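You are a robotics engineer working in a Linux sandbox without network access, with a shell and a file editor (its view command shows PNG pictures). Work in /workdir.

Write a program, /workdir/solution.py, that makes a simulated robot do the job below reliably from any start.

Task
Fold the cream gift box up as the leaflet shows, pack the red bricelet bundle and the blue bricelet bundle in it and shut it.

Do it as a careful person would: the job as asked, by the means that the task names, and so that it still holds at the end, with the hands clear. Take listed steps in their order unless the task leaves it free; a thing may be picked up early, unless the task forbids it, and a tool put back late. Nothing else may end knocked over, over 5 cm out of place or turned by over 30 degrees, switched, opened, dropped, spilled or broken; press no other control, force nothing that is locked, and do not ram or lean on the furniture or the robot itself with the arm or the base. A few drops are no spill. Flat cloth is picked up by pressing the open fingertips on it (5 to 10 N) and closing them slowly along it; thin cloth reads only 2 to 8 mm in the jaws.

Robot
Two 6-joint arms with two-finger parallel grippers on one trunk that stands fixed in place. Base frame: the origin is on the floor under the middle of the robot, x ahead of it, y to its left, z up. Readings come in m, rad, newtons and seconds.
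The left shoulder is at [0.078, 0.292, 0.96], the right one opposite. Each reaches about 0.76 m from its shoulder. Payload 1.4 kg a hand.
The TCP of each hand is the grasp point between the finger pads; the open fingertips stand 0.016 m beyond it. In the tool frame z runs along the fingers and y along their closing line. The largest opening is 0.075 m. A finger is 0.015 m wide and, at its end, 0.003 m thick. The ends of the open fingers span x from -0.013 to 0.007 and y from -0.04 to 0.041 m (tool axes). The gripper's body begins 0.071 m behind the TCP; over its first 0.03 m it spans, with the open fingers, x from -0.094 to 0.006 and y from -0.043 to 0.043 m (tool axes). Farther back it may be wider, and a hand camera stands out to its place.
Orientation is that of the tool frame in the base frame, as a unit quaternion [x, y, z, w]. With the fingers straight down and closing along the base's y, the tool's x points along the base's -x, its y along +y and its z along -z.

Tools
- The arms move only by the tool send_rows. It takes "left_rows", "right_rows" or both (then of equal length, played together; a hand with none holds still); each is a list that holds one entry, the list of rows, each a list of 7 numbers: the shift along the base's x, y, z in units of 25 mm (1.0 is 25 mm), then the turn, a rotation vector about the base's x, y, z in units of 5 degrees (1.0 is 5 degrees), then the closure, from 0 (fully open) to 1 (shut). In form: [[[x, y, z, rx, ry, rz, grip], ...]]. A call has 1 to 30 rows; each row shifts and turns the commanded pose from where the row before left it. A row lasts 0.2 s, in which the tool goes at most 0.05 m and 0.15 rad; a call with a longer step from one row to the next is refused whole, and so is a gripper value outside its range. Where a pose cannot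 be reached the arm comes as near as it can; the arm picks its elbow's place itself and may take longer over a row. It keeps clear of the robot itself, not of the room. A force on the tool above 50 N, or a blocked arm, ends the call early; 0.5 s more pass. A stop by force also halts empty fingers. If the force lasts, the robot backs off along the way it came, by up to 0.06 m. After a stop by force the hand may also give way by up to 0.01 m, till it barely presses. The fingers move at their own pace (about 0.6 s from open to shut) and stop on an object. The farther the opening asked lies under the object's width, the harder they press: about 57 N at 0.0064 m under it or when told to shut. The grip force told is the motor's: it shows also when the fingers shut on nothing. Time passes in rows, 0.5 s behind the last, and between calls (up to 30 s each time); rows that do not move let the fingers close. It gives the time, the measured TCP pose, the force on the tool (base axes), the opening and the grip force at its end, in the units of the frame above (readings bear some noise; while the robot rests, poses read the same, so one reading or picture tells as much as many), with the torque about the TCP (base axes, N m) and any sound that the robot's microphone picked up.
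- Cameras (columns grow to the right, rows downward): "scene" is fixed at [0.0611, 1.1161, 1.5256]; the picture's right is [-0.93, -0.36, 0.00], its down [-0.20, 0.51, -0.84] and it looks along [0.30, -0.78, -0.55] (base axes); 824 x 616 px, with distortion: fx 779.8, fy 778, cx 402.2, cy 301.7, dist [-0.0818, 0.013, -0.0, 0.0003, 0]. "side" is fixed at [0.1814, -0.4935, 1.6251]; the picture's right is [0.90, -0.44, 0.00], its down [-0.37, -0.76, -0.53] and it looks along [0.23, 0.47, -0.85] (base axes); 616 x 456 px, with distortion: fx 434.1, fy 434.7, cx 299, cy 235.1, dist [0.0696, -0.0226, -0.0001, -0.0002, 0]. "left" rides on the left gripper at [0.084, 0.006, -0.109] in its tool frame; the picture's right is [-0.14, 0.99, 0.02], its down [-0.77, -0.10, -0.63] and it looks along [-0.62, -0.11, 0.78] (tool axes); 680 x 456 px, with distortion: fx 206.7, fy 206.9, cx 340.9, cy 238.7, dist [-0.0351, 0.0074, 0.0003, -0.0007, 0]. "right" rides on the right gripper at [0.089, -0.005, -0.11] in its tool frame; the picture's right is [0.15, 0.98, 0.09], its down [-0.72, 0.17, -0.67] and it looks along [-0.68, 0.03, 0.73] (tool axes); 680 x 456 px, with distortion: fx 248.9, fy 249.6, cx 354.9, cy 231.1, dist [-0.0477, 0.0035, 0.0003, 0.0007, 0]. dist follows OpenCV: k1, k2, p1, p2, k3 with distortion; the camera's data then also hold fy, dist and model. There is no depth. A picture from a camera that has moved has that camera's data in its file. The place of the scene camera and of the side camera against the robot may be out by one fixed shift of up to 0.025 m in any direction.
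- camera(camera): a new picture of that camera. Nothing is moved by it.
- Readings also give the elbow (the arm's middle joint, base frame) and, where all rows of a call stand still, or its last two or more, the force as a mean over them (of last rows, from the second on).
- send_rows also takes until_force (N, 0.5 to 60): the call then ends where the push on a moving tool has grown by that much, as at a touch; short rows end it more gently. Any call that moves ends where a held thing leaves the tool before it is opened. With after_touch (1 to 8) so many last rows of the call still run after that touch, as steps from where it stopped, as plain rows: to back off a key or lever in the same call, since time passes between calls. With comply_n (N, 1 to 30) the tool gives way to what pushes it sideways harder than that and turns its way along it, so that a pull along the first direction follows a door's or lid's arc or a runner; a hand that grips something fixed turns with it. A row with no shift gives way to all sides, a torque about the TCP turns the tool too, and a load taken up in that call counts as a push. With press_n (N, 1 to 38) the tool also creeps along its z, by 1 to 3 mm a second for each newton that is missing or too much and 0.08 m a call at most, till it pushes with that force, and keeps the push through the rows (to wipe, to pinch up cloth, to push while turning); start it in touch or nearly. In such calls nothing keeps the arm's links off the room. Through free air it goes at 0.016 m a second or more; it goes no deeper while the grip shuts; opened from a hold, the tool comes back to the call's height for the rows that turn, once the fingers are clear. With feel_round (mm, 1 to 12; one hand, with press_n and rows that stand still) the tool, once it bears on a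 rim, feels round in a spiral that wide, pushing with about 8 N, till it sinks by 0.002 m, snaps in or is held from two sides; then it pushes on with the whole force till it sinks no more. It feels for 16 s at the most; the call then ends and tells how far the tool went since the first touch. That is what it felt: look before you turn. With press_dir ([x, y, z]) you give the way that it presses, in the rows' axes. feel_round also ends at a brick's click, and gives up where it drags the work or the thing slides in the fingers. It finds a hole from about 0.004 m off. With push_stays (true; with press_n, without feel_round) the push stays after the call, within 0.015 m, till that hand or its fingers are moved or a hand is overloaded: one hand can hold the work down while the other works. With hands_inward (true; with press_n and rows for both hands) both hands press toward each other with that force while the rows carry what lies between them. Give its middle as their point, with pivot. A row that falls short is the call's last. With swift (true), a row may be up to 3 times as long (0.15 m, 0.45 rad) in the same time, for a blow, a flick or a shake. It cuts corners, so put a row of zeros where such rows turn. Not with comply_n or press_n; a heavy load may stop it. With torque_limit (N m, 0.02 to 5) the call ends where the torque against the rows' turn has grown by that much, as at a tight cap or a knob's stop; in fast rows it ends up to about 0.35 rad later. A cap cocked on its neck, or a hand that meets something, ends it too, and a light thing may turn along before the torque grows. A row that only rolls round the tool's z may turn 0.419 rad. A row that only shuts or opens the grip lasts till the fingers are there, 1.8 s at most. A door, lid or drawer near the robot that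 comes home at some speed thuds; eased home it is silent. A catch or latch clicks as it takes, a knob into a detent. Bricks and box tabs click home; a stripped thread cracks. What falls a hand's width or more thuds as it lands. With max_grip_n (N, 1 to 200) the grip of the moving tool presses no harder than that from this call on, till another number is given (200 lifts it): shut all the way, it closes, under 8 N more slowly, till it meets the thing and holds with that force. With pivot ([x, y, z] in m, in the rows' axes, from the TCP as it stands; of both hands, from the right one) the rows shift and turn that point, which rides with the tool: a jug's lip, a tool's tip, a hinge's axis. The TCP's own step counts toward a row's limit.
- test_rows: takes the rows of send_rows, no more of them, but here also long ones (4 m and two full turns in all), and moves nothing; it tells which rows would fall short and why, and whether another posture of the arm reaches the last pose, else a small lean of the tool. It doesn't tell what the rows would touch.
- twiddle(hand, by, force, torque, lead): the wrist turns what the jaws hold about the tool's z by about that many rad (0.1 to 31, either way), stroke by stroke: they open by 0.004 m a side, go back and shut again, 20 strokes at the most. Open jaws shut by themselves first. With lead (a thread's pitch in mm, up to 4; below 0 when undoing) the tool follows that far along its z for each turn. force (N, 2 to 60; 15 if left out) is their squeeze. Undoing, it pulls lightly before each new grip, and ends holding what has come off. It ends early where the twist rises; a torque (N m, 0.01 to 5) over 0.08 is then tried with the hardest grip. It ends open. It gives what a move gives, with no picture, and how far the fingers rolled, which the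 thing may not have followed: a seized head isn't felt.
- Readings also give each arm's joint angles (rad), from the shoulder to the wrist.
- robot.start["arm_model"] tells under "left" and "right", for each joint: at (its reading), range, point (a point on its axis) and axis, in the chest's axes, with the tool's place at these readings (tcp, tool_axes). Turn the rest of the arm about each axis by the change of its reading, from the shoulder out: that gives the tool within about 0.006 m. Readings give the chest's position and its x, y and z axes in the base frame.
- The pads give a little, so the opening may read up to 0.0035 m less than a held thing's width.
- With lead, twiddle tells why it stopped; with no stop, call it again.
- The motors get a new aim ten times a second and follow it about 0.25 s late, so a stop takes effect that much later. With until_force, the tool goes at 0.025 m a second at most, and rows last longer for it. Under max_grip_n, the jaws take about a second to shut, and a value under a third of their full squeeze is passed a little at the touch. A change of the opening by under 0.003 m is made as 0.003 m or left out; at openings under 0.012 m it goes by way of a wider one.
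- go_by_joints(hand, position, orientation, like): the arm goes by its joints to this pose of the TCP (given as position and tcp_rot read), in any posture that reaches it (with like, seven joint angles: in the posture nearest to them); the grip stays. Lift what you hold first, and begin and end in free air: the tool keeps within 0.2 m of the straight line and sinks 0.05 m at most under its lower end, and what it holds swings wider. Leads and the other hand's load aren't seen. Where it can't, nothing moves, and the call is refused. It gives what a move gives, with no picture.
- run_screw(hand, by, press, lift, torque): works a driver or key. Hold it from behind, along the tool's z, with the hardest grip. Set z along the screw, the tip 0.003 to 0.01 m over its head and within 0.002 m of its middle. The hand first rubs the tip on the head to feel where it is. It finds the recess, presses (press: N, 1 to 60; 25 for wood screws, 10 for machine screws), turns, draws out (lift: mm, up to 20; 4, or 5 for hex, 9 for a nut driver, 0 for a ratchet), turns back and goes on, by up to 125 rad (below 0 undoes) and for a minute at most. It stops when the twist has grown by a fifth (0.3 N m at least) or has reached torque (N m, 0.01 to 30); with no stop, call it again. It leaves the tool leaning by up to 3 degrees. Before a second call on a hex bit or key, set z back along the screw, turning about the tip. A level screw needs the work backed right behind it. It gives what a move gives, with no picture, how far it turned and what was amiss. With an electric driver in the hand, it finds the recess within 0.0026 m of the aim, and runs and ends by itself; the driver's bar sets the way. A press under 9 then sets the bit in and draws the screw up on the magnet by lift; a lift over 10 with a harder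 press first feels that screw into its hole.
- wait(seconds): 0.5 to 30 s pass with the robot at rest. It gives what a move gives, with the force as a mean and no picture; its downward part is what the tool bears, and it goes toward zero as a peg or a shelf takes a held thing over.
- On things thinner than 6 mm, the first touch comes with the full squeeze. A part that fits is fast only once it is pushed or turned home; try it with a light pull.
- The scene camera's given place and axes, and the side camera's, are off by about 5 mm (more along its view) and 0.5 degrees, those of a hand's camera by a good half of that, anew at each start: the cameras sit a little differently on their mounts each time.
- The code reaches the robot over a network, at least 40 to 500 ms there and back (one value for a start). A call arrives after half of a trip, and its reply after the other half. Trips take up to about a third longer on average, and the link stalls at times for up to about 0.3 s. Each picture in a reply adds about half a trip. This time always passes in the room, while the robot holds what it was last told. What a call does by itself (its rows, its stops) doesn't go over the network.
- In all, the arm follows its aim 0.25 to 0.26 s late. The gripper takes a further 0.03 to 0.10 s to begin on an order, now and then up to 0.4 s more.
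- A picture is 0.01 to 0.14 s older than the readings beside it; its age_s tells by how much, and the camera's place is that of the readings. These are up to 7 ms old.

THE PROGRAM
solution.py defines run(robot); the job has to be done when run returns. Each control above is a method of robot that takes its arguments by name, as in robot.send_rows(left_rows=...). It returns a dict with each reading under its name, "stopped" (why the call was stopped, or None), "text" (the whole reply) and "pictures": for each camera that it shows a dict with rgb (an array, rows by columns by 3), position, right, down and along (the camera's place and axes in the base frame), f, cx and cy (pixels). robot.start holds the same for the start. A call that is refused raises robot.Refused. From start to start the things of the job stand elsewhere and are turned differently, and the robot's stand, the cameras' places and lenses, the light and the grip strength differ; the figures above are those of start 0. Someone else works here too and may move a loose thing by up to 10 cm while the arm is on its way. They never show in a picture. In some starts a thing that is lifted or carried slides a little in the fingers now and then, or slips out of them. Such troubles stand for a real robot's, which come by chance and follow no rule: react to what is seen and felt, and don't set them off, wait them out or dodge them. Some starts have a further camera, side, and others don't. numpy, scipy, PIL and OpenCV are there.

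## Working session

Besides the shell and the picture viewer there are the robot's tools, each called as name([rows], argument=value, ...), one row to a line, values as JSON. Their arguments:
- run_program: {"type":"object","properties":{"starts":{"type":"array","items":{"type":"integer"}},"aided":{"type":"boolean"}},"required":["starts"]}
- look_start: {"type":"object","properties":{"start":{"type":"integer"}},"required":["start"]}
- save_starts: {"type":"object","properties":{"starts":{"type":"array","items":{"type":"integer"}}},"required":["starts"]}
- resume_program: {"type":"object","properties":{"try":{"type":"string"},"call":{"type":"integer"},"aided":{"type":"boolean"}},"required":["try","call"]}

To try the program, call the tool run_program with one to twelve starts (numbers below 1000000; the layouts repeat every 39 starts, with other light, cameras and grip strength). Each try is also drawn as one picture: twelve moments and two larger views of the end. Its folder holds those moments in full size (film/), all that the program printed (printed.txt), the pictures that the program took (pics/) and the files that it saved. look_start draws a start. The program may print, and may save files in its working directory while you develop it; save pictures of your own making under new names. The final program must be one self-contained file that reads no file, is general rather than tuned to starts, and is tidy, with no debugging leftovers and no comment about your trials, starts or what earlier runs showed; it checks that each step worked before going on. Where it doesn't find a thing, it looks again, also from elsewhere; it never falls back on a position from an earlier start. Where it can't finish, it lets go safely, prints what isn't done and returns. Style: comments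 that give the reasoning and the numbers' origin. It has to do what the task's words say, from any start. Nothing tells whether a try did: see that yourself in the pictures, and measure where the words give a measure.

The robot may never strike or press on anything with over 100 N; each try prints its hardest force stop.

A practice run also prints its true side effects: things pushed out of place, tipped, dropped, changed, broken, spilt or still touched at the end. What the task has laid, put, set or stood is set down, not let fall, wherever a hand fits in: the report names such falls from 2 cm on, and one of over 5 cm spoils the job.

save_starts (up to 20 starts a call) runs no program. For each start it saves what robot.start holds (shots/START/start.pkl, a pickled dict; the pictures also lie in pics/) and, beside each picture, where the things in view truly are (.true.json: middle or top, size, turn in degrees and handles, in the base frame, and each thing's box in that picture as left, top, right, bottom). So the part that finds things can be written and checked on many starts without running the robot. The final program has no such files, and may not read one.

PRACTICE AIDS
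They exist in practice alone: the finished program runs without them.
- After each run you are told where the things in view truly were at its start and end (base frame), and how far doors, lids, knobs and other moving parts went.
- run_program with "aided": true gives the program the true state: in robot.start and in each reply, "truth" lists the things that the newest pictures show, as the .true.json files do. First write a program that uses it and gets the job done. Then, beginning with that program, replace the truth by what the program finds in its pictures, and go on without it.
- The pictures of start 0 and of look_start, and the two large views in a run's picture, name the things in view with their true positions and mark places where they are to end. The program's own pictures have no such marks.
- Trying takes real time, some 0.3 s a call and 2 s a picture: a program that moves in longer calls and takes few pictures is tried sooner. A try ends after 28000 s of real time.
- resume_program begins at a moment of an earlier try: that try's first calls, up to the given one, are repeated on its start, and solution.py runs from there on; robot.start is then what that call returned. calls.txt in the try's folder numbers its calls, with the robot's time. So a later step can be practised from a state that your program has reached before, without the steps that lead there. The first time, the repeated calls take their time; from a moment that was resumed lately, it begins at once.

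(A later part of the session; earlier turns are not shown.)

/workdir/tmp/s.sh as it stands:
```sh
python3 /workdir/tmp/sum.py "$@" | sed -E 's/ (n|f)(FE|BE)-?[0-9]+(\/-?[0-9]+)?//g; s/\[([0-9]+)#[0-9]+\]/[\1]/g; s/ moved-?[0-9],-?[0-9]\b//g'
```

run_program(starts=[14,22,23,30,31,32,35,36], aided=true)

```text
start 14: the program ran to its end; ended at 1038 s after 503 calls; force stops 0; side effects: none; picture: runs/109_start14/film.png
truly, at the start (base frame, m): cream gift box middle [0.478, 0.112, 0.739], turned 14.0 degrees; bricelet bundle middle [0.663, -0.253, 0.75], turned 64.0 degrees; cream gift box inside top [0.478, 0.114, 0.74], turned 14.0 degrees; bricelet bundle middle [0.36, 0.529, 0.75], turned -3.0 degrees; cream gift box lid flap middle [0.397, 0.437, 0.739], turned to 0.0 degrees (shut 90.0, open 0.0); cream gift box left lid wing middle [0.324, 0.312, 0.739], turned to 0.0 degrees (shut 90.0, open 0.0); cream gift box lid middle [0.423, 0.333, 0.739], turned to 0.0 degrees (shut 90.0, open 0.0); cream gift box right lid wing middle [0.521, 0.361, 0.739], turned to 0.0 degrees (shut 90.0, open 0.0); cream gift box left back ear middle [0.342, 0.198, 0.739], turned to 0.0 degrees (shut 90.0, open 0.0)
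truly, at the end (base frame, m): cream gift box middle [0.504, -0.034, 0.739], turned 1.0 degrees; bricelet bundle middle [0.663, -0.253, 0.75], turned 64.0 degrees; cream gift box inside top [0.504, -0.032, 0.741], turned 1.0 degrees; bricelet bundle middle [0.36, 0.529, 0.75], turned -3.0 degrees; cream gift box inner wall middle [0.506, -0.145, 0.81], turned to 1.5 degrees (shut 90.0, open 0.0); cream gift box wall top middle [0.506, -0.155, 0.783], turned to 57.8 degrees (shut 90.0, open 0.0); cream gift box left back ear middle [0.447, 0.052, 0.764], turned to 92.5 degrees (shut 90.0, open 0.0); cream gift box right back ear middle [0.56, 0.053, 0.764], turned to 92.8 degrees (shut 90.0, open 0.0); cream gift box front wall middle [0.506, -0.141, 0.759], turned to 52.0 degrees (shut 90.0, open 0.0); cream gift box left front ear middle [0.45, -0.121, 0.764], turned to 91.6 degrees (shut 90.0, open 0.0); cream gift box right front ear middle [0.56, -0.12, 0.764], turned to 91.1 degrees (shut 90.0, open 0.0); cream gift box back wall middle [0.503, 0.083, 0.739], turned to -0.0 degrees (shut 90.0, open 0.0); cream gift box left side middle [0.419, -0.035, 0.765], turned to 90.6 degrees (shut 90.0, open 0.0); cream gift box right side middle [0.59, -0.033, 0.765], turned to 90.8 degrees (shut 90.0, open 0.0); cream gift box lid middle [0.502, 0.194, 0.739], turned to -0.0 degrees (shut 90.0, open 0.0); cream gift box left lid wing middle [0.401, 0.196, 0.739], turned to 0.0 degrees (shut 90.0, open 0.0)
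truly, parts that move: cream gift box lid flap turns from 90 (shut) to 0 (open) degrees: 0 at the start, 0 to 0.2 on the way, 0.2 at the end; cream gift box left lid wing turns from 90 (shut) to 0 (open) degrees: 0 at the start, 0 to 0 on the way, 0 at the end; cream gift box lid turns from 90 (shut) to 0 (open) degrees: 0 at the start, 0 to 1.9 on the way, -0 at the end; cream gift box right lid wing turns from 90 (shut) to 0 (open) degrees: 0 at the start, 0 to 0.1 on the way, 0.1 at the end; cream gift box left back ear turns from 90 (shut) to 0 (open) degrees: 0 at the start, -73.7 to 164.5 on the way, 92.5 at the end; cream gift box back wall turns from 90 (shut) to 0 (open) degrees: -0 at the start, -2.4 to 2 on the way, -0 at the end; cream gift box right back ear turns from 90 (shut) to 0 (open) degrees: 0 at the start, -75.4 to 165.1 on the way, 92.8 at the end; cream gift box left side turns from 90 (shut) to 0 (open) degrees: 0 at the start, 0 to 159.6 on the way, 90.6 at the end
the near side wall up: stopped in row 2 (right hand): the arm was blocked; the commanded pose is now the measured one
the inner wall's tabs home: the inner wall does not go down
the inner wall's tabs home: the inner wall does not go down
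the inner wall's tabs home: the inner wall does not go down
the inner wall's tabs home: the inner wall does not go down
the inner wall's tabs home: the inner wall does not go down
the inner wall's tabs home: the inner wall does not go down
STOP at 7

start 22: the program ran to its end; ended at 1777 s after 814 calls; force stops 0; side effects: none; picture: runs/109_start22/film.png
truly, at the start (base frame, m): cream gift box middle [0.356, -0.189, 0.735], turned -6.0 degrees; bricelet bundle middle [0.405, -0.531, 0.745], turned -165.0 degrees; cream gift box inside top [0.356, -0.187, 0.736], turned -6.0 degrees; bricelet bundle middle [0.438, 0.285, 0.745], turned 103.0 degrees; cream gift box front wall middle [0.343, -0.306, 0.735], turned to -0.0 degrees (shut 90.0, open 0.0); cream gift box left front ear middle [0.239, -0.296, 0.735], turned to -0.0 degrees (shut 90.0, open 0.0); cream gift box wall top middle [0.34, -0.334, 0.735], turned to -0.0 degrees (shut 90.0, open 0.0); cream gift box left side middle [0.251, -0.178, 0.735], turned to 0.0 degrees (shut 90.0, open 0.0); cream gift box inner wall middle [0.337, -0.361, 0.735], turned to 0.0 degrees (shut 90.0, open 0.0); cream gift box right front ear middle [0.447, -0.318, 0.735], turned to -0.0 degrees (shut 90.0, open 0.0); cream gift box right side middle [0.46, -0.2, 0.735], turned to 0.0 degrees (shut 90.0, open 0.0); cream gift box lid flap middle [0.391, 0.147, 0.735], turned to 0.0 degrees (shut 90.0, open 0.0); cream gift box back wall middle [0.368, -0.072, 0.735], turned to -0.0 degrees (shut 90.0, open 0.0); cream gift box left back ear middle [0.264, -0.061, 0.735], turned to 0.0 degrees (shut 90.0, open 0.0); cream gift box right back ear middle [0.472, -0.083, 0.735], turned to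 0.0 degrees (shut 90.0, open 0.0); cream gift box lid middle [0.38, 0.04, 0.735], turned to 0.0 degrees (shut 90.0, open 0.0)
truly, at the end (base frame, m): cream gift box middle [0.403, -0.028, 0.735], turned 0.0 degrees; bricelet bundle middle [0.434, -0.023, 0.748], turned -90.0 degrees; bricelet bundle middle [0.367, -0.023, 0.748], turned -90.0 degrees; cream gift box wall top middle [0.404, -0.118, 0.784], turned to 80.8 degrees (shut 90.0, open 0.0); cream gift box left front ear middle [0.353, -0.118, 0.759], turned to 89.6 degrees (shut 90.0, open 0.0); cream gift box front wall middle [0.404, -0.121, 0.759], turned to 89.5 degrees (shut 90.0, open 0.0); cream gift box inner wall middle [0.404, -0.114, 0.76], turned to 98.2 degrees (shut 90.0, open 0.0); cream gift box lid flap middle [0.404, -0.11, 0.759], turned to 85.9 degrees (shut 90.0, open 0.0); cream gift box right front ear middle [0.455, -0.118, 0.759], turned to 89.6 degrees (shut 90.0, open 0.0); cream gift box left back ear middle [0.35, 0.062, 0.759], turned to 89.5 degrees (shut 90.0, open 0.0); cream gift box back wall middle [0.403, 0.066, 0.759], turned to 87.5 degrees (shut 90.0, open 0.0); cream gift box left side middle [0.323, -0.028, 0.759], turned to 90.3 degrees (shut 90.0, open 0.0); cream gift box left lid wing middle [0.33, -0.024, 0.762], turned to 96.5 degrees (shut 90.0, open 0.0)
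truly, parts that move: cream gift box front wall turns from 90 (shut) to 0 (open) degrees: -0 at the start, -0 to 90.7 on the way, 89.5 at the end; cream gift box left front ear turns from 90 (shut) to 0 (open) degrees: -0 at the start, -77.2 to 163.8 on the way, 89.6 at the end; cream gift box wall top turns from 90 (shut) to 0 (open) degrees: -0 at the start, -0.1 to 98.4 on the way, 80.8 at the end; cream gift box left side turns from 90 (shut) to 0 (open) degrees: 0 at the start, 0 to 160.5 on the way, 90.3 at the end; cream gift box inner wall turns from 90 (shut) to 0 (open) degrees: 0 at the start, 0 to 112.1 on the way, 98.2 at the end; cream gift box right front ear turns from 90 (shut) to 0 (open) degrees: -0 at the start, -76.6 to 165.1 on the way, 89.6 at the end; cream gift box right side turns from 90 (shut) to 0 (open) degrees: 0 at the start, 0 to 160.3 on the way, 90.4 at the end; cream gift box lid flap turns from 90 (shut) to 0 (open) degrees: 0 at the start, -46.6 to 112.4 on the way, 85.9 at the end
the near side wall up: the finger has lost the panel's edge
the far side wall up: stopped in row 2 (right hand): the arm was blocked; the commanded pose is now the measured one
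the far side wall up: stopped in row 2 (right hand): the arm was blocked; the commanded pose is now the measured one
the far side wall up: stopped in row 2 (right hand): the arm was blocked; the commanded pose is now the measured one
   HEARD 528 click, click
ALL DONE

start 23: the program ran to its end; ended at 1303 s after 606 calls; force stops 0; side effects: none; picture: runs/109_start23/film.png
truly, at the start (base frame, m): cream gift box middle [0.437, 0.068, 0.739], turned 9.0 degrees; bricelet bundle middle [0.288, 0.515, 0.75], turned 178.0 degrees; cream gift box inside top [0.437, 0.07, 0.741], turned 9.0 degrees; bricelet bundle middle [0.512, -0.244, 0.75], turned 112.0 degrees; cream gift box left lid wing middle [0.311, 0.262, 0.739], turned to 0.0 degrees (shut 90.0, open 0.0); cream gift box lid middle [0.404, 0.274, 0.739], turned to 0.0 degrees (shut 90.0, open 0.0); cream gift box left back ear middle [0.319, 0.156, 0.739], turned to 0.0 degrees (shut 90.0, open 0.0); cream gift box lid flap middle [0.388, 0.37, 0.739], turned to 0.0 degrees (shut 90.0, open 0.0); cream gift box back wall middle [0.42, 0.174, 0.739], turned to -0.0 degrees (shut 90.0, open 0.0); cream gift box right lid wing middle [0.495, 0.292, 0.739], turned to 0.0 degrees (shut 90.0, open 0.0); cream gift box left side middle [0.336, 0.051, 0.739], turned to 0.0 degrees (shut 90.0, open 0.0); cream gift box right back ear middle [0.521, 0.19, 0.739], turned to 0.0 degrees (shut 90.0, open 0.0); cream gift box right side middle [0.539, 0.085, 0.739], turned to 0.0 degrees (shut 90.0, open 0.0); cream gift box left front ear middle [0.353, -0.056, 0.739], turned to -0.0 degrees (shut 90.0, open 0.0); cream gift box front wall middle [0.454, -0.037, 0.739], turned to -0.0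 degrees (shut 90.0, open 0.0); cream gift box inner wall middle [0.463, -0.089, 0.739], turned to -0.0 degrees (shut 90.0, open 0.0)
truly, at the end (base frame, m): cream gift box middle [0.39, -0.037, 0.739], turned -1.0 degrees; bricelet bundle middle [0.356, -0.03, 0.753], turned 89.0 degrees; cream gift box inside top [0.39, -0.036, 0.741], turned -1.0 degrees; bricelet bundle middle [0.422, -0.027, 0.753], turned -90.0 degrees; cream gift box wall top middle [0.39, -0.118, 0.786], turned to 83.6 degrees (shut 90.0, open 0.0); cream gift box front wall middle [0.389, -0.121, 0.763], turned to 89.4 degrees (shut 90.0, open 0.0); cream gift box lid flap middle [0.39, -0.109, 0.764], turned to 86.0 degrees (shut 90.0, open 0.0); cream gift box left back ear middle [0.337, 0.044, 0.762], turned to 89.4 degrees (shut 90.0, open 0.0); cream gift box back wall middle [0.391, 0.048, 0.763], turned to 87.4 degrees (shut 90.0, open 0.0); cream gift box left side middle [0.311, -0.036, 0.763], turned to 90.3 degrees (shut 90.0, open 0.0); cream gift box left lid wing middle [0.317, -0.032, 0.766], turned to 97.8 degrees (shut 90.0, open 0.0); cream gift box lid middle [0.39, -0.03, 0.784], turned to 93.7 degrees (shut 90.0, open 0.0)
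truly, parts that move: cream gift box left lid wing turns from 90 (shut) to 0 (open) degrees: 0 at the start, 0 to 172 on the way, 97.8 at the end; cream gift box lid turns from 90 (shut) to 0 (open) degrees: 0 at the start, -2.4 to 93.7 on the way, 93.7 at the end; cream gift box left back ear turns from 90 (shut) to 0 (open) degrees: 0 at the start, -78 to 166.1 on the way, 89.4 at the end; cream gift box lid flap turns from 90 (shut) to 0 (open) degrees: 0 at the start, -46.5 to 112 on the way, 86 at the end; cream gift box back wall turns from 90 (shut) to 0 (open) degrees: -0 at the start, -1.8 to 90.6 on the way, 87.4 at the end; cream gift box right lid wing turns from 90 (shut) to 0 (open) degrees: 0 at the start, 0 to 172 on the way, 98.3 at the end; cream gift box left side turns from 90 (shut) to 0 (open) degrees: 0 at the start, 0 to 160.6 on the way, 90.3 at the end; cream gift box right back ear turns from 90 (shut) to 0 (open) degrees: 0 at the start, -77 to 164.8 on the way, 89.5 at the end
   HEARD 325 click, click
ALL DONE

start 30: the program ran to its end; ended at 1431 s after 657 calls; force stops 0; side effects: none; picture: runs/109_start30/film.png
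truly, at the start (base frame, m): cream gift box middle [0.417, 0.071, 0.747], turned 71.0 degrees; bricelet bundle middle [0.251, 0.445, 0.758], turned 61.0 degrees; cream gift box inside top [0.415, 0.072, 0.749], turned 71.0 degrees; bricelet bundle middle [0.311, -0.198, 0.758], turned 21.0 degrees; cream gift box left back ear middle [0.274, 0.015, 0.747], turned to 0.0 degrees (shut 90.0, open 0.0); cream gift box left side middle [0.384, -0.024, 0.747], turned to 0.0 degrees (shut 90.0, open 0.0); cream gift box left lid wing middle [0.168, 0.062, 0.747], turned to 0.0 degrees (shut 90.0, open 0.0); cream gift box right back ear middle [0.34, 0.204, 0.747], turned to 0.0 degrees (shut 90.0, open 0.0); cream gift box back wall middle [0.306, 0.11, 0.747], turned to -0.0 degrees (shut 90.0, open 0.0); cream gift box right lid wing middle [0.227, 0.233, 0.747], turned to 0.0 degrees (shut 90.0, open 0.0); cream gift box lid middle [0.201, 0.146, 0.747], turned to -0.0 degrees (shut 90.0, open 0.0); cream gift box right side middle [0.45, 0.166, 0.747], turned to 0.0 degrees (shut 90.0, open 0.0); cream gift box left front ear middle [0.496, -0.063, 0.747], turned to -0.0 degrees (shut 90.0, open 0.0); cream gift box front wall middle [0.528, 0.032, 0.747], turned to -0.0 degrees (shut 90.0, open 0.0); cream gift box lid flap middle [0.099, 0.182, 0.747], turned to -0.0 degrees (shut 90.0, open 0.0); cream gift box wall top middle [0.552, 0.024, 0.747], turned to 0.0 degrees (shut 90.0, open 0.0)
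truly, at the end (base frame, m): cream gift box middle [0.395, -0.038, 0.747], turned 0.0 degrees; cream gift box wall top middle [0.395, -0.129, 0.794], turned to 79.3 degrees (shut 90.0, open 0.0); cream gift box front wall middle [0.395, -0.132, 0.77], turned to 89.5 degrees (shut 90.0, open 0.0); cream gift box lid flap middle [0.395, -0.121, 0.779], turned to 87.8 degrees (shut 90.0, open 0.0); cream gift box inner wall middle [0.395, -0.125, 0.772], turned to 99.7 degrees (shut 90.0, open 0.0); cream gift box back wall middle [0.394, 0.058, 0.77], turned to 87.1 degrees (shut 90.0, open 0.0); cream gift box left side middle [0.317, -0.038, 0.77], turned to 90.3 degrees (shut 90.0, open 0.0); cream gift box left lid wing middle [0.324, -0.034, 0.778], turned to 98.3 degrees (shut 90.0, open 0.0); cream gift box lid middle [0.395, -0.03, 0.795], turned to 91.5 degrees (shut 90.0, open 0.0)
truly, parts that move: cream gift box left back ear turns from 90 (shut) to 0 (open) degrees: 0 at the start, -78.3 to 165.2 on the way, 89.4 at the end; cream gift box left side turns from 90 (shut) to 0 (open) degrees: 0 at the start, 0 to 160.6 on the way, 90.3 at the end; cream gift box left lid wing turns from 90 (shut) to 0 (open) degrees: 0 at the start, 0 to 172 on the way, 98.3 at the end; cream gift box right back ear turns from 90 (shut) to 0 (open) degrees: 0 at the start, -76.7 to 164.9 on the way, 89.4 at the end; cream gift box back wall turns from 90 (shut) to 0 (open) degrees: -0 at the start, -3.6 to 90.6 on the way, 87.1 at the end; cream gift box right lid wing turns from 90 (shut) to 0 (open) degrees: 0 at the start, 0 to 172 on the way, 98.6 at the end; cream gift box lid turns from 90 (shut) to 0 (open) degrees: -0 at the start, -2.3 to 91.5 on the way, 91.5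 at the end; cream gift box right side turns from 90 (shut) to 0 (open) degrees: 0 at the start, 0 to 160.2 on the way, 90.2 at the end
   HEARD 391 click, click
ALL DONE

start 31: the program ran to its end; ended at 1400 s after 641 calls; force stops 0; side effects: none; picture: runs/109_start31/film.png
truly, at the start (base frame, m): cream gift box middle [0.372, -0.019, 0.732], turned -6.0 degrees; bricelet bundle middle [0.385, -0.36, 0.743], turned -84.0 degrees; cream gift box inside top [0.372, -0.017, 0.734], turned -6.0 degrees; bricelet bundle middle [0.484, 0.356, 0.743], turned 10.0 degrees; cream gift box lid middle [0.396, 0.193, 0.732], turned to 0.0 degrees (shut 90.0, open 0.0); cream gift box left lid wing middle [0.298, 0.207, 0.732], turned to 0.0 degrees (shut 90.0, open 0.0); cream gift box back wall middle [0.384, 0.089, 0.732], turned to -0.0 degrees (shut 90.0, open 0.0); cream gift box left back ear middle [0.276, 0.101, 0.732], turned to 0.0 degrees (shut 90.0, open 0.0); cream gift box lid flap middle [0.407, 0.292, 0.732], turned to 0.0 degrees (shut 90.0, open 0.0); cream gift box right lid wing middle [0.494, 0.185, 0.732], turned to 0.0 degrees (shut 90.0, open 0.0); cream gift box left front ear middle [0.251, -0.12, 0.732], turned to -0.0 degrees (shut 90.0, open 0.0); cream gift box wall top middle [0.356, -0.153, 0.732], turned to 0.0 degrees (shut 90.0, open 0.0); cream gift box inner wall middle [0.354, -0.178, 0.732], turned to 0.0 degrees (shut 90.0, open 0.0); cream gift box front wall middle [0.359, -0.128, 0.732], turned to -0.0 degrees (shut 90.0, open 0.0); cream gift box right back ear middle [0.491, 0.077, 0.732], turned to 0.0 degrees (shut 90.0, open 0.0); cream gift box left side middle [0.264, -0.007, 0.732],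 turned to 0.0 degrees (shut 90.0, open 0.0)
truly, at the end (base frame, m): cream gift box middle [0.382, -0.03, 0.732], turned 2.0 degrees; cream gift box wall top middle [0.385, -0.113, 0.777], turned to 81.6 degrees (shut 90.0, open 0.0); cream gift box front wall middle [0.385, -0.117, 0.754], turned to 89.4 degrees (shut 90.0, open 0.0); cream gift box inner wall middle [0.385, -0.11, 0.756], turned to 97.4 degrees (shut 90.0, open 0.0); cream gift box back wall middle [0.379, 0.058, 0.754], turned to 87.3 degrees (shut 90.0, open 0.0); cream gift box left side middle [0.296, -0.032, 0.754], turned to 90.5 degrees (shut 90.0, open 0.0); cream gift box left lid wing middle [0.303, -0.028, 0.758], turned to 98.8 degrees (shut 90.0, open 0.0)
truly, parts that move: cream gift box lid turns from 90 (shut) to 0 (open) degrees: 0 at the start, -2.2 to 93.9 on the way, 93.9 at the end; cream gift box left lid wing turns from 90 (shut) to 0 (open) degrees: 0 at the start, 0 to 172 on the way, 98.8 at the end; cream gift box back wall turns from 90 (shut) to 0 (open) degrees: -0 at the start, -1.9 to 90.7 on the way, 87.3 at the end; cream gift box left back ear turns from 90 (shut) to 0 (open) degrees: 0 at the start, -78.5 to 165.5 on the way, 89.4 at the end; cream gift box lid flap turns from 90 (shut) to 0 (open) degrees: 0 at the start, -46.4 to 109.2 on the way, 85.7 at the end; cream gift box right lid wing turns from 90 (shut) to 0 (open) degrees: 0 at the start, 0 to 172 on the way, 99 at the end; cream gift box left front ear turns from 90 (shut) to 0 (open) degrees: -0 at the start, -78.5 to 164.6 on the way, 89.6 at the end; cream gift box wall top turns from 90 (shut) to 0 (open) degrees: 0 at the start, 0 to 98.8 on the way, 81.6 at the end
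the near side wall up: the finger has lost the panel's edge
   HEARD 381 click, click
ALL DONE

start 32: the program ran to its end; ended at 469 s after 244 calls; force stops 0; side effects: none; picture: runs/109_start32/film.png
truly, at the start (base frame, m): cream gift box middle [0.467, -0.099, 0.742], turned 7.0 degrees; bricelet bundle middle [0.456, -0.484, 0.753], turned -68.0 degrees; cream gift box inside top [0.467, -0.097, 0.743], turned 7.0 degrees; bricelet bundle middle [0.52, 0.284, 0.753], turned 174.0 degrees; cream gift box left front ear middle [0.384, -0.229, 0.742], turned to -0.0 degrees (shut 90.0, open 0.0); cream gift box left side middle [0.369, -0.111, 0.742], turned to 0.0 degrees (shut 90.0, open 0.0); cream gift box front wall middle [0.482, -0.215, 0.742], turned to -0.0 degrees (shut 90.0, open 0.0); cream gift box wall top middle [0.485, -0.24, 0.742], turned to 0.0 degrees (shut 90.0, open 0.0); cream gift box inner wall middle [0.488, -0.265, 0.742], turned to 0.0 degrees (shut 90.0, open 0.0); cream gift box left back ear middle [0.355, 0.004, 0.742], turned to 0.0 degrees (shut 90.0, open 0.0); cream gift box lid flap middle [0.425, 0.233, 0.742], turned to 0.0 degrees (shut 90.0, open 0.0); cream gift box right front ear middle [0.579, -0.204, 0.742], turned to -0.0 degrees (shut 90.0, open 0.0); cream gift box back wall middle [0.452, 0.017, 0.742], turned to -0.0 degrees (shut 90.0, open 0.0); cream gift box right side middle [0.564, -0.087, 0.742], turned to 0.0 degrees (shut 90.0, open 0.0); cream gift box right back ear middle [0.55, 0.029, 0.742], turned to 0.0 degrees (shut 90.0, open 0.0); cream gift box left lid wing middle [0.35, 0.119, 0.742], turned to 0.0 degrees (shut 90.0, open 0.0)
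truly, at the end (base frame, m): cream gift box middle [0.422, -0.062, 0.742], turned 4.0 degrees; bricelet bundle middle [0.456, -0.484, 0.753], turned -68.0 degrees; cream gift box inside top [0.422, -0.06, 0.744], turned 4.0 degrees; bricelet bundle middle [0.511, 0.401, 0.753], turned 150.0 degrees; cream gift box back wall middle [0.414, 0.054, 0.742], turned to -0.0 degrees (shut 90.0, open 0.0); cream gift box left side middle [0.324, -0.069, 0.743], turned to 2.8 degrees (shut 90.0, open 0.0); cream gift box right side middle [0.52, -0.056, 0.742], turned to 0.9 degrees (shut 90.0, open 0.0); cream gift box right back ear middle [0.512, 0.06, 0.742], turned to 0.1 degrees (shut 90.0, open 0.0); cream gift box left front ear middle [0.332, -0.187, 0.743], turned to -0.0 degrees (shut 90.0, open 0.0); cream gift box front wall middle [0.429, -0.179, 0.742], turned to 0.1 degrees (shut 90.0, open 0.0); cream gift box left back ear middle [0.316, 0.047, 0.743], turned to -0.0 degrees (shut 90.0, open 0.0); cream gift box wall top middle [0.431, -0.204, 0.742], turned to -0.0 degrees (shut 90.0, open 0.0); cream gift box inner wall middle [0.433, -0.23, 0.742], turned to -0.0 degrees (shut 90.0, open 0.0); cream gift box lid middle [0.406, 0.165, 0.742], turned to 0.0 degrees (shut 90.0, open 0.0); cream gift box right front ear middle [0.527, -0.174, 0.742], turned to 0.1 degrees (shut 90.0, open 0.0); cream gift box right lid wing middle [0.494, 0.174, 0.742], turned to 0.1 degrees (shut 90.0, open 0.0)
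truly, parts that move: cream gift box left front ear turns from 90 (shut) to 0 (open) degrees: -0 at the start, -0 to -0 on the way, -0 at the end; cream gift box left side turns from 90 (shut) to 0 (open) degrees: 0 at the start, 0 to 16.4 on the way, 2.8 at the end; cream gift box front wall turns from 90 (shut) to 0 (open) degrees: -0 at the start, -0 to 0.2 on the way, 0.1 at the end; cream gift box wall top turns from 90 (shut) to 0 (open) degrees: 0 at the start, 0 to 0 on the way, -0 at the end; cream gift box inner wall turns from 90 (shut) to 0 (open) degrees: 0 at the start, 0 to 0 on the way, -0 at the end; cream gift box left back ear turns from 90 (shut) to 0 (open) degrees: 0 at the start, 0 to 0 on the way, -0 at the end; cream gift box lid flap turns from 90 (shut) to 0 (open) degrees: 0 at the start, 0 to 0 on the way, 0 at the end; cream gift box right front ear turns from 90 (shut) to 0 (open) degrees: -0 at the start, -0 to 0.1 on the way, 0.1 at the end
the near side wall up: the finger has lost the panel's edge
the near side wall up: stopped in row 2 (right hand): the arm was blocked (hand on something outside); the commanded pose is now the measured one
the near side wall up: the finger has lost the panel's edge
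the near side wall up: stopped in row 2 (right hand): the arm was blocked; the commanded pose is now the measured one
the near side wall up: stopped in row 2 (right hand): the arm was blocked (hand on something outside); the commanded pose is now the measured one
the near side wall up: stopped in row 2 (right hand): the arm was blocked (hand on something outside); the commanded pose is now the measured one
STOP at 0

start 35: the program ran to its end; ended at 1704 s after 716 calls; force stops 0; side effects: none; picture: runs/109_start35/film.png
truly, at the start (base frame, m): cream gift box middle [0.351, 0.206, 0.738], turned 11.0 degrees; bricelet bundle middle [0.311, -0.108, 0.749], turned 2.0 degrees; cream gift box inside top [0.351, 0.208, 0.739], turned 11.0 degrees; bricelet bundle middle [0.271, 0.616, 0.749], turned -11.0 degrees; cream gift box left front ear middle [0.275, 0.072, 0.738], turned to -0.0 degrees (shut 90.0, open 0.0); cream gift box inner wall middle [0.385, 0.038, 0.738], turned to 0.0 degrees (shut 90.0, open 0.0); cream gift box wall top middle [0.38, 0.064, 0.738], turned to -0.0 degrees (shut 90.0, open 0.0); cream gift box front wall middle [0.374, 0.092, 0.738], turned to -0.0 degrees (shut 90.0, open 0.0); cream gift box lid flap middle [0.285, 0.534, 0.738], turned to 0.0 degrees (shut 90.0, open 0.0); cream gift box left side middle [0.252, 0.186, 0.738], turned to -0.0 degrees (shut 90.0, open 0.0); cream gift box right front ear middle [0.473, 0.112, 0.738], turned to -0.0 degrees (shut 90.0, open 0.0); cream gift box left lid wing middle [0.216, 0.414, 0.738], turned to 0.0 degrees (shut 90.0, open 0.0); cream gift box lid middle [0.306, 0.429, 0.738], turned to 0.0 degrees (shut 90.0, open 0.0); cream gift box right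 side middle [0.45, 0.226, 0.738], turned to -0.0 degrees (shut 90.0, open 0.0); cream gift box left back ear middle [0.229, 0.3, 0.738], turned to 0.0 degrees (shut 90.0, open 0.0); cream gift box right lid wing middle [0.394, 0.451, 0.738], turned to 0.0 degrees (shut 90.0, open 0.0)
truly, at the end (base frame, m): cream gift box middle [0.39, -0.034, 0.738], turned -1.0 degrees; bricelet bundle middle [0.421, -0.029, 0.752], turned 90.0 degrees; bricelet bundle middle [0.357, -0.025, 0.752], turned -92.0 degrees; cream gift box wall top middle [0.389, -0.123, 0.787], turned to 83.3 degrees (shut 90.0, open 0.0); cream gift box front wall middle [0.389, -0.126, 0.762], turned to 89.4 degrees (shut 90.0, open 0.0); cream gift box inner wall middle [0.389, -0.119, 0.763], turned to 95.9 degrees (shut 90.0, open 0.0); cream gift box lid flap middle [0.389, -0.114, 0.762], turned to 85.8 degrees (shut 90.0, open 0.0); cream gift box right front ear middle [0.438, -0.123, 0.762], turned to 89.6 degrees (shut 90.0, open 0.0); cream gift box left back ear middle [0.342, 0.056, 0.762], turned to 89.4 degrees (shut 90.0, open 0.0); cream gift box back wall middle [0.392, 0.059, 0.762], turned to 87.6 degrees (shut 90.0, open 0.0); cream gift box left side middle [0.314, -0.033, 0.762], turned to 90.2 degrees (shut 90.0, open 0.0); cream gift box left lid wing middle [0.321, -0.028, 0.766], turned to 98.9 degrees (shut 90.0, open 0.0); cream gift box right back ear middle [0.441, 0.055, 0.762], turned to 89.4 degrees (shut 90.0, open 0.0); cream gift box lid middle [0.39, -0.027, 0.784], turned to 93.9 degrees (shut 90.0, open 0.0)
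truly, parts that move: cream gift box left front ear turns from 90 (shut) to 0 (open) degrees: -0 at the start, -77.7 to 93.8 on the way, 89.6 at the end; cream gift box inner wall turns from 90 (shut) to 0 (open) degrees: 0 at the start, 0 to 109.2 on the way, 95.9 at the end; cream gift box wall top turns from 90 (shut) to 0 (open) degrees: -0 at the start, -0.1 to 98.5 on the way, 83.3 at the end; cream gift box front wall turns from 90 (shut) to 0 (open) degrees: -0 at the start, -0.7 to 90.7 on the way, 89.4 at the end; cream gift box lid flap turns from 90 (shut) to 0 (open) degrees: 0 at the start, -47.7 to 104.9 on the way, 85.8 at the end; cream gift box left side turns from 90 (shut) to 0 (open) degrees: -0 at the start, -0 to 160.7 on the way, 90.2 at the end; cream gift box right front ear turns from 90 (shut) to 0 (open) degrees: -0 at the start, -77.3 to 160.4 on the way, 89.6 at the end; cream gift box left lid wing turns from 90 (shut) to 0 (open) degrees: 0 at the start, -0.5 to 172 on the way, 98.9 at the end
   HEARD 383 click, click
ALL DONE

start 36: the program ran to its end; ended at 1310 s after 606 calls; force stops 0; side effects: none; picture: runs/109_start36/film.png
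truly, at the start (base frame, m): cream gift box middle [0.51, -0.091, 0.738], turned -14.0 degrees; bricelet bundle middle [0.507, 0.412, 0.749], turned -135.0 degrees; cream gift box inside top [0.511, -0.09, 0.74], turned -14.0 degrees; bricelet bundle middle [0.395, -0.371, 0.749], turned -154.0 degrees; cream gift box left front ear middle [0.373, -0.177, 0.738], turned to -0.0 degrees (shut 90.0, open 0.0); cream gift box left side middle [0.402, -0.064, 0.738], turned to 0.0 degrees (shut 90.0, open 0.0); cream gift box front wall middle [0.482, -0.201, 0.738], turned to -0.0 degrees (shut 90.0, open 0.0); cream gift box wall top middle [0.476, -0.228, 0.738], turned to -0.0 degrees (shut 90.0, open 0.0); cream gift box inner wall middle [0.469, -0.255, 0.738], turned to -0.0 degrees (shut 90.0, open 0.0); cream gift box left back ear middle [0.43, 0.045, 0.738], turned to 0.0 degrees (shut 90.0, open 0.0); cream gift box right front ear middle [0.59, -0.232, 0.738], turned to -0.0 degrees (shut 90.0, open 0.0); cream gift box back wall middle [0.538, 0.018, 0.738], turned to -0.0 degrees (shut 90.0, open 0.0); cream gift box right side middle [0.619, -0.119, 0.738], turned to 0.0 degrees (shut 90.0, open 0.0); cream gift box right back ear middle [0.647, -0.01, 0.738], turned to 0.0 degrees (shut 90.0, open 0.0); cream gift box left lid wing middle [0.467, 0.151, 0.738], turned to 0.0 degrees (shut 90.0, open 0.0); cream gift box lid middle [0.565, 0.123, 0.738], turned to 0.0 degrees (shut 90.0, open 0.0)
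truly, at the end (base frame, m): cream gift box wall top middle [0.403, -0.119, 0.788], turned to 79.8 degrees (shut 90.0, open 0.0); cream gift box front wall middle [0.403, -0.122, 0.763], turned to 89.5 degrees (shut 90.0, open 0.0); cream gift box inner wall middle [0.403, -0.115, 0.764], turned to 99.3 degrees (shut 90.0, open 0.0); cream gift box back wall middle [0.402, 0.057, 0.763], turned to 87.5 degrees (shut 90.0, open 0.0); cream gift box left side middle [0.315, -0.033, 0.763], turned to 90.4 degrees (shut 90.0, open 0.0); cream gift box left lid wing middle [0.322, -0.029, 0.766], turned to 98.9 degrees (shut 90.0, open 0.0); cream gift box lid middle [0.402, -0.026, 0.785], turned to 94.0 degrees (shut 90.0, open 0.0)
truly, parts that move: cream gift box left front ear turns from 90 (shut) to 0 (open) degrees: -0 at the start, -75.5 to 164.5 on the way, 89.6 at the end; cream gift box left side turns from 90 (shut) to 0 (open) degrees: 0 at the start, 0 to 159.9 on the way, 90.4 at the end; cream gift box front wall turns from 90 (shut) to 0 (open) degrees: -0 at the start, -0 to 90.7 on the way, 89.5 at the end; cream gift box wall top turns from 90 (shut) to 0 (open) degrees: -0 at the start, -0 to 98.5 on the way, 79.8 at the end; cream gift box inner wall turns from 90 (shut) to 0 (open) degrees: -0 at the start, -0 to 110.7 on the way, 99.3 at the end; cream gift box left back ear turns from 90 (shut) to 0 (open) degrees: 0 at the start, -75.3 to 165.3 on the way, 89.5 at the end; cream gift box right front ear turns from 90 (shut) to 0 (open) degrees: -0 at the start, -76.9 to 165.2 on the way, 89.6 at the end; cream gift box back wall turns from 90 (shut) to 0 (open) degrees: -0 at the start, -2.4 to 90.6 on the way, 87.5 at the end
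   HEARD 351 click, click
ALL DONE
```

```bash
cd /workdir && sh tmp/s.sh 109
```

```text
109_start14 172,181,52 171,181 9,1,3 3,1,0 [0] !!stopped in row 2 (right hand): the arm was blocked; the commanded pose is now the measured one nW0 s28 s49 nW88 [1] . . s33 s48 fW92 nW86 [2] . [3] . [4] . [5] . [6] . front50/49 rim48/48 [7] !!the inner wall does not go down !!the inner wall does not go down !!the inner wall does not go down !!the inner wall does not go down . !!the inner wall does not go down !!the inner wall does not go down !!>> STOP at 7 
109_start22 159,184,50 160,186 0,1,0 3,3,-1 [0] grip48.6 . . . s136 !!LOST nW0 d-1,-5,-1 s29 s48 nW94 [1] . . !!stopped in row 2 (right hand): the arm was blocked; the commanded pose is now the measured one fW4 nW92 !!stopped in row 2 (right hand): the arm was blocked; the commanded pose is now the measured one fW4 nW94 !!stopped in row 2 (right hand): the arm was blocked; the commanded pose is now the measured one fW8 nW94 s27 s45 fW96 nW90 [2] . [3] . [4] . [5] . [6] . front50 rim48 [7] slip14 click slip22 [8] back9 lid0 flap16 [9] back12 lid0 flap16 nG34 fG0 [10] . back9 lid6 flap14 nG38 fG38 [11] back9 lid3 flap10 nG100 fG32 [12] . back6 lid6 flap8 nG98 fG96 [13] back6 lid-3 flap54 nG96 fG94 [14] grip48.6 packed-1,-1 . [15] grip48.6 packed-1,1 . [16] back80 lid96 flap90 d1,5,0 !!>> ALL DONE 
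109_start23 160,167,46 159,167 -2,0,-1 6,3,-1 [0] s28 s50 nW94 [1] grip48.3 . . s28 s47 fW92 nW92 [2] . [3] . [4] . [5] . [6] front50/47 rim48/51 [7] fixresume slip14 slip22 click slip28 [8] back9 lid0 flap18 [9] . back12 lid3 flap14 nG44 fG2 [10] . back12 lid0 flap16 nG38 fG36 [11] back18 lid-9 flap16 nG104/99 fG32 [12] . back9 lid3 flap16 nG102 fG96 [13] back6 lid0 flap52 nG100 fG98 [14] grip48.3 packed-2,3 . [15] grip48.6 packed1,5 . [16] back90 lid94 flap90 !!>> ALL DONE 
109_start30 154,191,45 155,188 2,1,-1 0,-2,0 [0] grip0.5 grip48.5 . . . s28 s43 nW96 [1] . s32 s50 fW92 nW90 [2] . [3] . [4] . [5] . [6] . front72 rim6 [7] fixresume fixresume fixresume slip14 click slip22 [8] back12 lid-6 flap16 [9] back12 lid0 flap14 nG42 fG2 [10] . back12 lid0 flap20 nG40 fG38 [11] back6 lid3 flap18 nG100 fG38 [12] . back6 lid3 flap18 nG98 fG100 [13] back3 lid0 flap60 nG98 fG98 [14] grip49.3 packed0,2 . [15] grip48.3 packed1,-3 . [16] back90 lid93 flap90 !!>> ALL DONE 
109_start31 172,173,45 172,174 0,-2,0 -1,2,0 [0] grip48.5 . . s136 !!LOST nW0 s27 s48 nW96/93 [1] grip48.5 . . s28 s54 fW94/93 nW92 [2] . [3] . [4] . [5] . [6] front42/46 rim63/51 [7] fixresume slip14 click slip22 [8] back6/10 lid3 flap12/14 [9] . back9 lid6 flap12 nG40 fG4 [10] . back9 lid3 flap14 nG38 fG38 [11] back6 lid6 flap14 nG102/100 fG38 [12] . back6 lid6 flap10 nG100 fG102/100 [13] back0/7 lid6 flap52/54 nG100 fG102 [14] grip48.4 packed-1,-5 . [15] grip48.4 packed-2,-1 . [16] back90 lid94 flap90 !!>> ALL DONE 
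109_start32 150,187,46 151,188 2,4,-1 -1,2,-1 [0] grip48.5 . s136 !!LOST nW0 . !!stopped in row 2 (right hand): the arm was blocked (hand on something outside); the commanded pose is now the measured one nW0 s134 !!LOST nW0 !!stopped in row 2 (right hand): the arm was blocked; the commanded pose is now the measured one nW2 !!stopped in row 2 (right hand): the arm was blocked (hand on something outside); the commanded pose is now the measured one nW2 !!stopped in row 2 (right hand): the arm was blocked (hand on something outside); the commanded pose is now the measured one !!>> STOP at 0 
109_start35 153,184,49 153,184 1,0,0 1,3,1 [0] grip48.4 . grip48.4 . . . s27 s46 nW94 [1] . s27 s44 fW94 nW92 [2] . [3] . [4] . [5] . [6] front38/48 rim60/48 [7] fixresume slip14 click slip22 [8] back12 lid-6 flap16 [9] . . back12 lid-3 flap18 nG42 fG4 [10] . back12 lid0 flap14 nG42 fG36 [11] grip48.4 . . back6 lid3 flap10 nG104 fG36 d2,5,-0 [12] . . back3 lid6 flap12 nG100 fG102 [13] back3 lid0 flap60 nG98 fG102 [14] grip48.4 packed0,0 . [15] grip48.4 packed-3,3 . [16] back90 lid94 flap90 !!>> ALL DONE 
109_start36 175,177,49 175,178 1,-1,1 2,-1,0 [0] grip48.6 . . s30 s43 nW96/91 [1] grip48.3 . . s29 s44 fW92/93 nW92 [2] . [3] . [4] . [5] . [6] . front48/51 rim54/48 [7] slip14 click slip22 [8] back9/10 lid0 flap12/14 [9] back9 lid3 flap12 nG42 fG2 [10] . back6 lid6 flap10 nG40 fG32 [11] back6 lid6 flap10 nG98 fG32 [12] . back6 lid6 flap10 nG94 fG104/99 [13] back3 lid0 flap60/55 nG98 fG98 [14] grip48.3 packed0,0 . [15] grip48.6 packed0,-2 . [16] back90 lid93 flap90 !!>> ALL DONE 
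```

```bash
cd /workdir && sed -n '/^== 7/,$p' runs/109_start14/trace.txt | grep -v " moved " | head -22 | cut -c1-150; echo; sed -n '/^== 7/,/^== 8/p' runs/094_start14/trace.txt | cut -c1-150; echo;  grep -v " moved " runs/109_start32/trace.txt | sed -n '8,30p' | cut -c1-140
```

```text
== 7 the inner wall's tabs home #340
#344 up  | front=88 | d1,2,1 | -11,-91,43 -4,38,-6
#345 shut 42.7 |  | d1,2,1 | -7,-85,56 -4,38,-6
#346 over 42.7 | front=90 rim=83 inner=4 | d1,2,1 | -8,-78,48 -4,38,-6
#354 sink 24 36.4 | rim=99 nW=90 | d1,2,1 | -11,-79,38 -4,38,-6
  >> the inner wall's tabs home: the inner wall does not go down
#357 fix step 24.5 | front=52 rim=58 inner=2 | d-1,20,-0 | -10,-85,131 -7,51,99
#358 fix step 11.4 |  | d-1,20,-0 | -11,-82,131 -10,72,91
#362 fix step 9.86 |  | d-1,20,-0 | -23,-91,147 -19,199,149
#367 look q0.41 493,-49,-1 nBE~100 fBE~91 |  | d0,3,1
#371 up  | front=89 | d0,3,1 | -9,-89,51 -6,38,-5
#372 shut 42.1 | front=78 rim=69 | d0,3,1 | -7,-82,62 -6,38,-5
#373 over 42.2 | front=71 rim=95 inner=5 | d0,3,1 | -6,-80,50 -6,38,-5
#381 sink 24 36 | inner=10 | d0,3,1 | -9,-80,40 -5,38,-5
  >> the inner wall's tabs home: the inner wall does not go down
#384 fix step 9.58 | front=52 rim=58 inner=2 nFE=91 fFE=91 | d0,12,-0 | -6,-84,128 -2,41,125
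#392 look q0.40 492,-40,-1 nBE~100 fBE~88 |  | d0,2,-0
#396 up  | front=89 | d0,2,-0 | -9,-89,51 -6,38,-5
#397 shut 42.1 | front=78 rim=69 | d0,2,-0 | -6,-82,62 -6,38,-5
#398 over 42.1 | front=71 rim=96 inner=5 | d0,2,-0 | -6,-80,49 -6,38,-5
#406 sink 24 36 | inner=10 | d0,2,-0 | -8,-80,39 -6,38,-5
  >> the inner wall's tabs home: the inner wall does not go down

== 7 the inner wall's tabs home #345
#349 up  | front=90 | d0,-1,0 | -8,-92,46 -5,41,-6
#350 shut 43.8 |  | d0,-1,0 | -7,-92,43 -5,41,-6
#351 over 41 | rim=94 inner=7 | d0,-1,0 | -6,-91,42 -5,41,-6
#354 sink 9 35.3 | rim=98 inner=25 | d0,-1,0 | -8,-92,28 -5,41,-6
#355 fix resume | inner=51 | d0,-1,0 | -9,-94,18 -1,35,3
#356 sink 9 26.8 | inner=56 | d0,-1,0 | -12,-93,10 -7,40,-5
#357 tuck 21.6 | rim=93 inner=68 | d0,-1,0 | -11,-89,11 -6,40,-5
#359 rock 8.5 | rim=72 inner=108 | d0,-1,0 | -11,-89,11 -6,40,-5
#361 slip 14 |  | d0,-1,0 | -12,-88,9 -6,40,-6
  >>    HEARD 362 click, click
#362 slip 22 | rim=80 inner=100 | d0,-1,0 | -13,-88,5 -6,40,-6
#364 open  |  | d0,-1,0 | -9,-89,0 -6,40,-5
#368 fix step 1.94 |  | d0,-1,0 | 1,-89,139 0,202,141
#369 fix step 1.42 |  | d0,-1,0 | 1,-89,139 -1,220,137
#374 look q0.41 410,-153,1 |  | d0,3,0
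== 8 the back wall up #374

#87 look q0.38 472,-100,7 |  | d1,-1,-0
#91 down  |  | d2,-3,-0 | -139,-12,-3 40,25,-7
#102 scoop 3.63 136 22.3 5.2 |  | d4,-4,-0 | 43,15,112 34,25,-12
  >> the near side wall up: the finger has lost the panel's edge
#113 look q0.38 476,-104,7 nW~0 nFE~0 nBE~0 |  | d0,1,-1
#127 look q0.39 443,-45,2 |  | d1,-1,0
#131 down  |  | d1,-2,0 | -139,-12,-3 34,24,-8
  >> the near side wall up: stopped in row 2 (right hand): the arm was blocked (hand on something outside); the commanded pose is now the me
#148 fix step 1.84 |  | d0,-5,0 | -106,-11,126 34,16,121
#149 fix step 6.44 |  | d0,-5,0 | -106,-11,125 36,34,115
#157 look q0.39 443,-51,3 nW~0 nFE~0 nBE~0 |  | d0,1,-0
#161 down  |  | d0,1,-0 | -141,-15,-2 33,28,-5
#174 scoop 4.02 134 24.7 6 |  | d-6,-2,-0 | 52,29,129 16,28,-11
  >> the near side wall up: the finger has lost the panel's edge
#185 look q0.38 432,-54,3 nW~0 nFE~0 nBE~0 |  | d0,1,-0
#189 down  |  | d-1,0,-0 | -139,-14,-2 33,27,-6
  >> the near side wall up: stopped in row 2 (right hand): the arm was blocked; the commanded pose is now the measured one
#198 fix step 1.13 | nW=3 | d-2,-2,-0 | -119,-16,125 32,21,121
#199 fix step 6.12 |  | d-2,-2,-0 | -119,-16,125 34,38,115
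#207 look q0.38 430,-57,3 nW~2 nFE~0 nBE~0 |  | d0,1,-0
#211 down  |  | d0,0,-0 | -141,-17,-2 33,30,-6
  >> the near side wall up: stopped in row 2 (right hand): the arm was blocked (hand on something outside); the commanded pose is now the me
#220 fix step 1.26 |  | d-1,-3,1 | -120,-19,123 32,23,120
```

```bash
cd /workdir && cat tmp/lv2.py; python3 tmp/lv2.py 109_start32 90 102; python3 tmp/lv2.py 109_start32 188 195;  python3 tmp/lv2.py 109_start14 343 348; python3 tmp/lv2.py 094_start14 348 352
```

```text
# per-call log in the TRUE start box frame: python3 tmp/lv2.py run a b
import sys,pickle,glob
exec(open('/workdir/tmp/off.py').read())
run=sys.argv[1]; a,b=int(sys.argv[2]),int(sys.argv[3])
L=pickle.load(open(f'/workdir/runs/{run}/log.pkl','rb'))
S=sorted((pickle.load(open(f,'rb')) for f in glob.glob(f'/workdir/runs/{run}/state*.pkl')),key=lambda d:d['n']); d=S[0]
n0=d['n'] if L[0][2]['time']>1 else 0
class R: start=L[0][2]
rig=Rig(R)
for h,x in zip(rig.hands,d['hands']): vars(h).update(x)
g=d['g']; mine=lambda p:g[0]+yawed(g[1])@(np.array(p)-g[2]); way=d['box']['way']; T={}; last={}; ref=None
I=lambda v:','.join(str(int(round(x))) for x in np.ravel(v))
for i,(name,kw,r) in enumerate(L):
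    n=i+n0
    for t in r.get('truth',[]):
        if 'cream gift box' in t['name']: T[t['name'][15:] or 'box']=t
    if not a<=n<=b or name=='camera': continue
    rig.reply=r; c=mine([*T['box']['centre'][:2],g[2][2]]); y=wrapped(T['box']['yaw']+g[1],180); A=yawed(y)*[1,way,1]
    if ref is None: ref=c,y,A
    s=f"#{n} t{r['time']:.0f} box {I((c-ref[0])[:2]@ref[2][:2,:2]*1000)},{y-ref[1]:.0f}"+(f" t{T['box']['tilt']}" if T['box']['tilt'] else '')
    for h in rig.hands[::-way]:
        tcp,ax=h.corrected(*h.reading()); w=h.opening
        s+=f" |{h.name[0]} "+' '.join(I((tcp+ax@[0,f*w/2,FINGERTIP]-c)@A*1000) for f in((-1,1) if w>.012 else (0,)))+f" w{w*1000:.0f} F{I(np.array(r[h.name+'_wrist_force'])@A)}"
    f={k:t['now'] for k,t in T.items() if 'now' in t and abs(t['now']-last.get(k,0))>1.5}; last.update(f)
    print(s,'|',' '.join(f"{''.join(w[0] for w in k.split())}={v:.0f}" for k,v in f.items()),r.get('stopped') or '')
#90 t197 box 0,0,0 |r -85,-1,18 -139,-9,11 w55 F0,1,2 |l 38,28,-7 w0 F3,0,26 |  
#91 t199 box 0,0,0 |r -87,-2,5 -141,-10,-3 w55 F2,1,10 |l 38,28,-7 w0 F2,1,26 |  
#92 t203 box 1,0,0 |r -63,-3,6 -117,-10,-2 w56 F-12,-2,5 |l 34,29,-11 w0 F-1,3,26 |  
#93 t204 box 1,0,0 |r -62,-2,7 -116,-10,-1 w56 F-11,-2,-4 |l 33,29,-11 w0 F6,4,27 |  
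#94 t205 box 1,0,0 |r -60,-2,9 -115,-9,0 w56 F-8,-1,-4 |l 32,29,-12 w0 F3,4,26 |  
#95 t206 box 1,0,0 |r -60,-2,10 -115,-10,1 w56 F-13,-2,-4 |l 31,29,-12 w0 F7,4,26 | ls=2 
#96 t207 box 1,0,0 |r -59,-2,12 -114,-9,3 w56 F-13,-3,-5 |l 31,29,-12 w0 F12,3,26 | ls=4 
#97 t208 box 1,0,0 |r -58,-2,14 -113,-10,4 w56 F-15,-3,-4 |l 31,29,-13 w0 F4,8,27 | ls=6 
#98 t209 box 1,0,0 |r -58,-2,15 -113,-10,6 w56 F-15,-2,-5 |l 31,29,-13 w0 F3,8,26 | ls=8 
#99 t210 box 1,0,0 |r -57,-2,17 -113,-10,8 w57 F-15,-2,-6 |l 31,29,-13 w0 F3,8,25 | ls=10 
#100 t210 box 1,0,0 |r -57,-3,19 -112,-10,10 w56 F-16,-3,-6 |l 31,29,-13 w0 F4,6,25 | ls=13 
#101 t212 box 2,-1,0 |r -57,-2,20 -113,-9,11 w57 F-15,-3,-5 |l 30,30,-13 w0 F3,7,26 |  
#102 t212 box 2,-1,0 |r 79,25,150 39,19,113 w55 F-1,1,4 |l 30,30,-12 w0 F4,6,27 | ls=0 
#188 t367 box 0,0,0 |r -83,-6,18 -138,-14,10 w56 F2,0,2 |l 34,28,-6 w0 F-3,2,27 |  
#189 t369 box 0,0,0 |r -84,-7,5 -139,-15,-2 w56 F0,-1,10 |l 34,28,-6 w0 F-3,2,27 |  
#190 t373 box 1,1,0 |r -62,-8,6 -117,-15,-2 w56 F-12,-5,6 |l 30,27,-9 w0 F-1,3,26 |  
#191 t374 box 1,1,0 |r -60,-8,8 -115,-15,0 w57 F-9,-2,-1 |l 28,28,-10 w0 F7,3,26 |  
#192 t375 box 1,1,0 |r -58,-8,10 -114,-15,1 w57 F-13,-2,-4 |l 26,28,-12 w0 F3,5,26 | ls=2 
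#193 t376 box 1,1,0 |r -56,-8,12 -112,-15,3 w57 F-14,-3,-4 |l 26,28,-12 w0 F13,4,26 | ls=4 
#194 t377 box 1,1,0 |r -55,-8,13 -111,-15,4 w57 F-20,-6,-5 |l 25,28,-12 w0 F16,3,25 | ls=5 
#195 t379 box 0,-2,0 |r -68,-7,15 -122,-14,9 w56 F-4,0,1 |l 32,22,-1 w0 F6,1,2 | ls=3 stopped in row 2 (right hand): the arm was blocked; the commanded pose is now the measured one
#343 t758 box 0,0,0 |r -10,-155,15 -9,-105,70 w75 F1,0,2 |l -4,36,-6 w0 F-1,1,24 | lbe=93 rbe=93 ls=90 rs=90 lfe=92 fw=42 wt=49 rfe=93 
#344 t761 box 0,0,0 |r -13,-93,43 -12,-44,99 w75 F6,-4,-3 |l -4,37,-6 w0 F-1,0,24 | fw=88 
#345 t764 box 0,0,0 |r -9,-87,56 -9,-69,94 w43 F0,-1,3 |l -4,36,-6 w0 F-2,1,25 |  
#346 t768 box 0,0,0 |r -10,-81,48 -10,-38,51 w43 F-7,-3,6 |l -4,36,-6 w0 F-2,0,25 | fw=90 wt=83 iw=4 
#347 t770 box 0,0,0 |r -9,-82,46 -9,-45,47 w36 F3,2,12 |l -4,36,-6 w0 F-2,1,25 | wt=91 
#348 t770 box 0,0,0 |r -9,-81,44 -9,-45,46 w36 F1,0,12 |l -4,36,-6 w0 F-1,1,25 | wt=96 
#348 t774 box 0,0,0 |r -8,-149,14 -8,-99,70 w75 F-1,0,2 |l -5,42,-6 w0 F-4,3,24 | lbe=93 rbe=93 ls=90 rs=90 lfe=89 fw=45 wt=52 rfe=90 
#349 t777 box 0,0,0 |r -8,-91,46 -7,-41,102 w75 F3,-6,-1 |l -5,42,-6 w0 F-2,2,24 | fw=90 
#350 t780 box 0,0,0 |r -7,-92,42 -7,-71,80 w44 F0,-2,0 |l -5,42,-6 w0 F-2,2,25 |  
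#351 t784 box 0,0,0 |r -6,-90,42 -6,-49,42 w41 F-3,-4,2 |l -5,42,-6 w0 F-2,2,24 | wt=94 iw=7 
#352 t786 box 0,0,0 |r -6,-91,36 -6,-55,36 w36 F0,-2,7 |l -5,42,-6 w0 F-2,2,24 | wt=98 iw=13 
```

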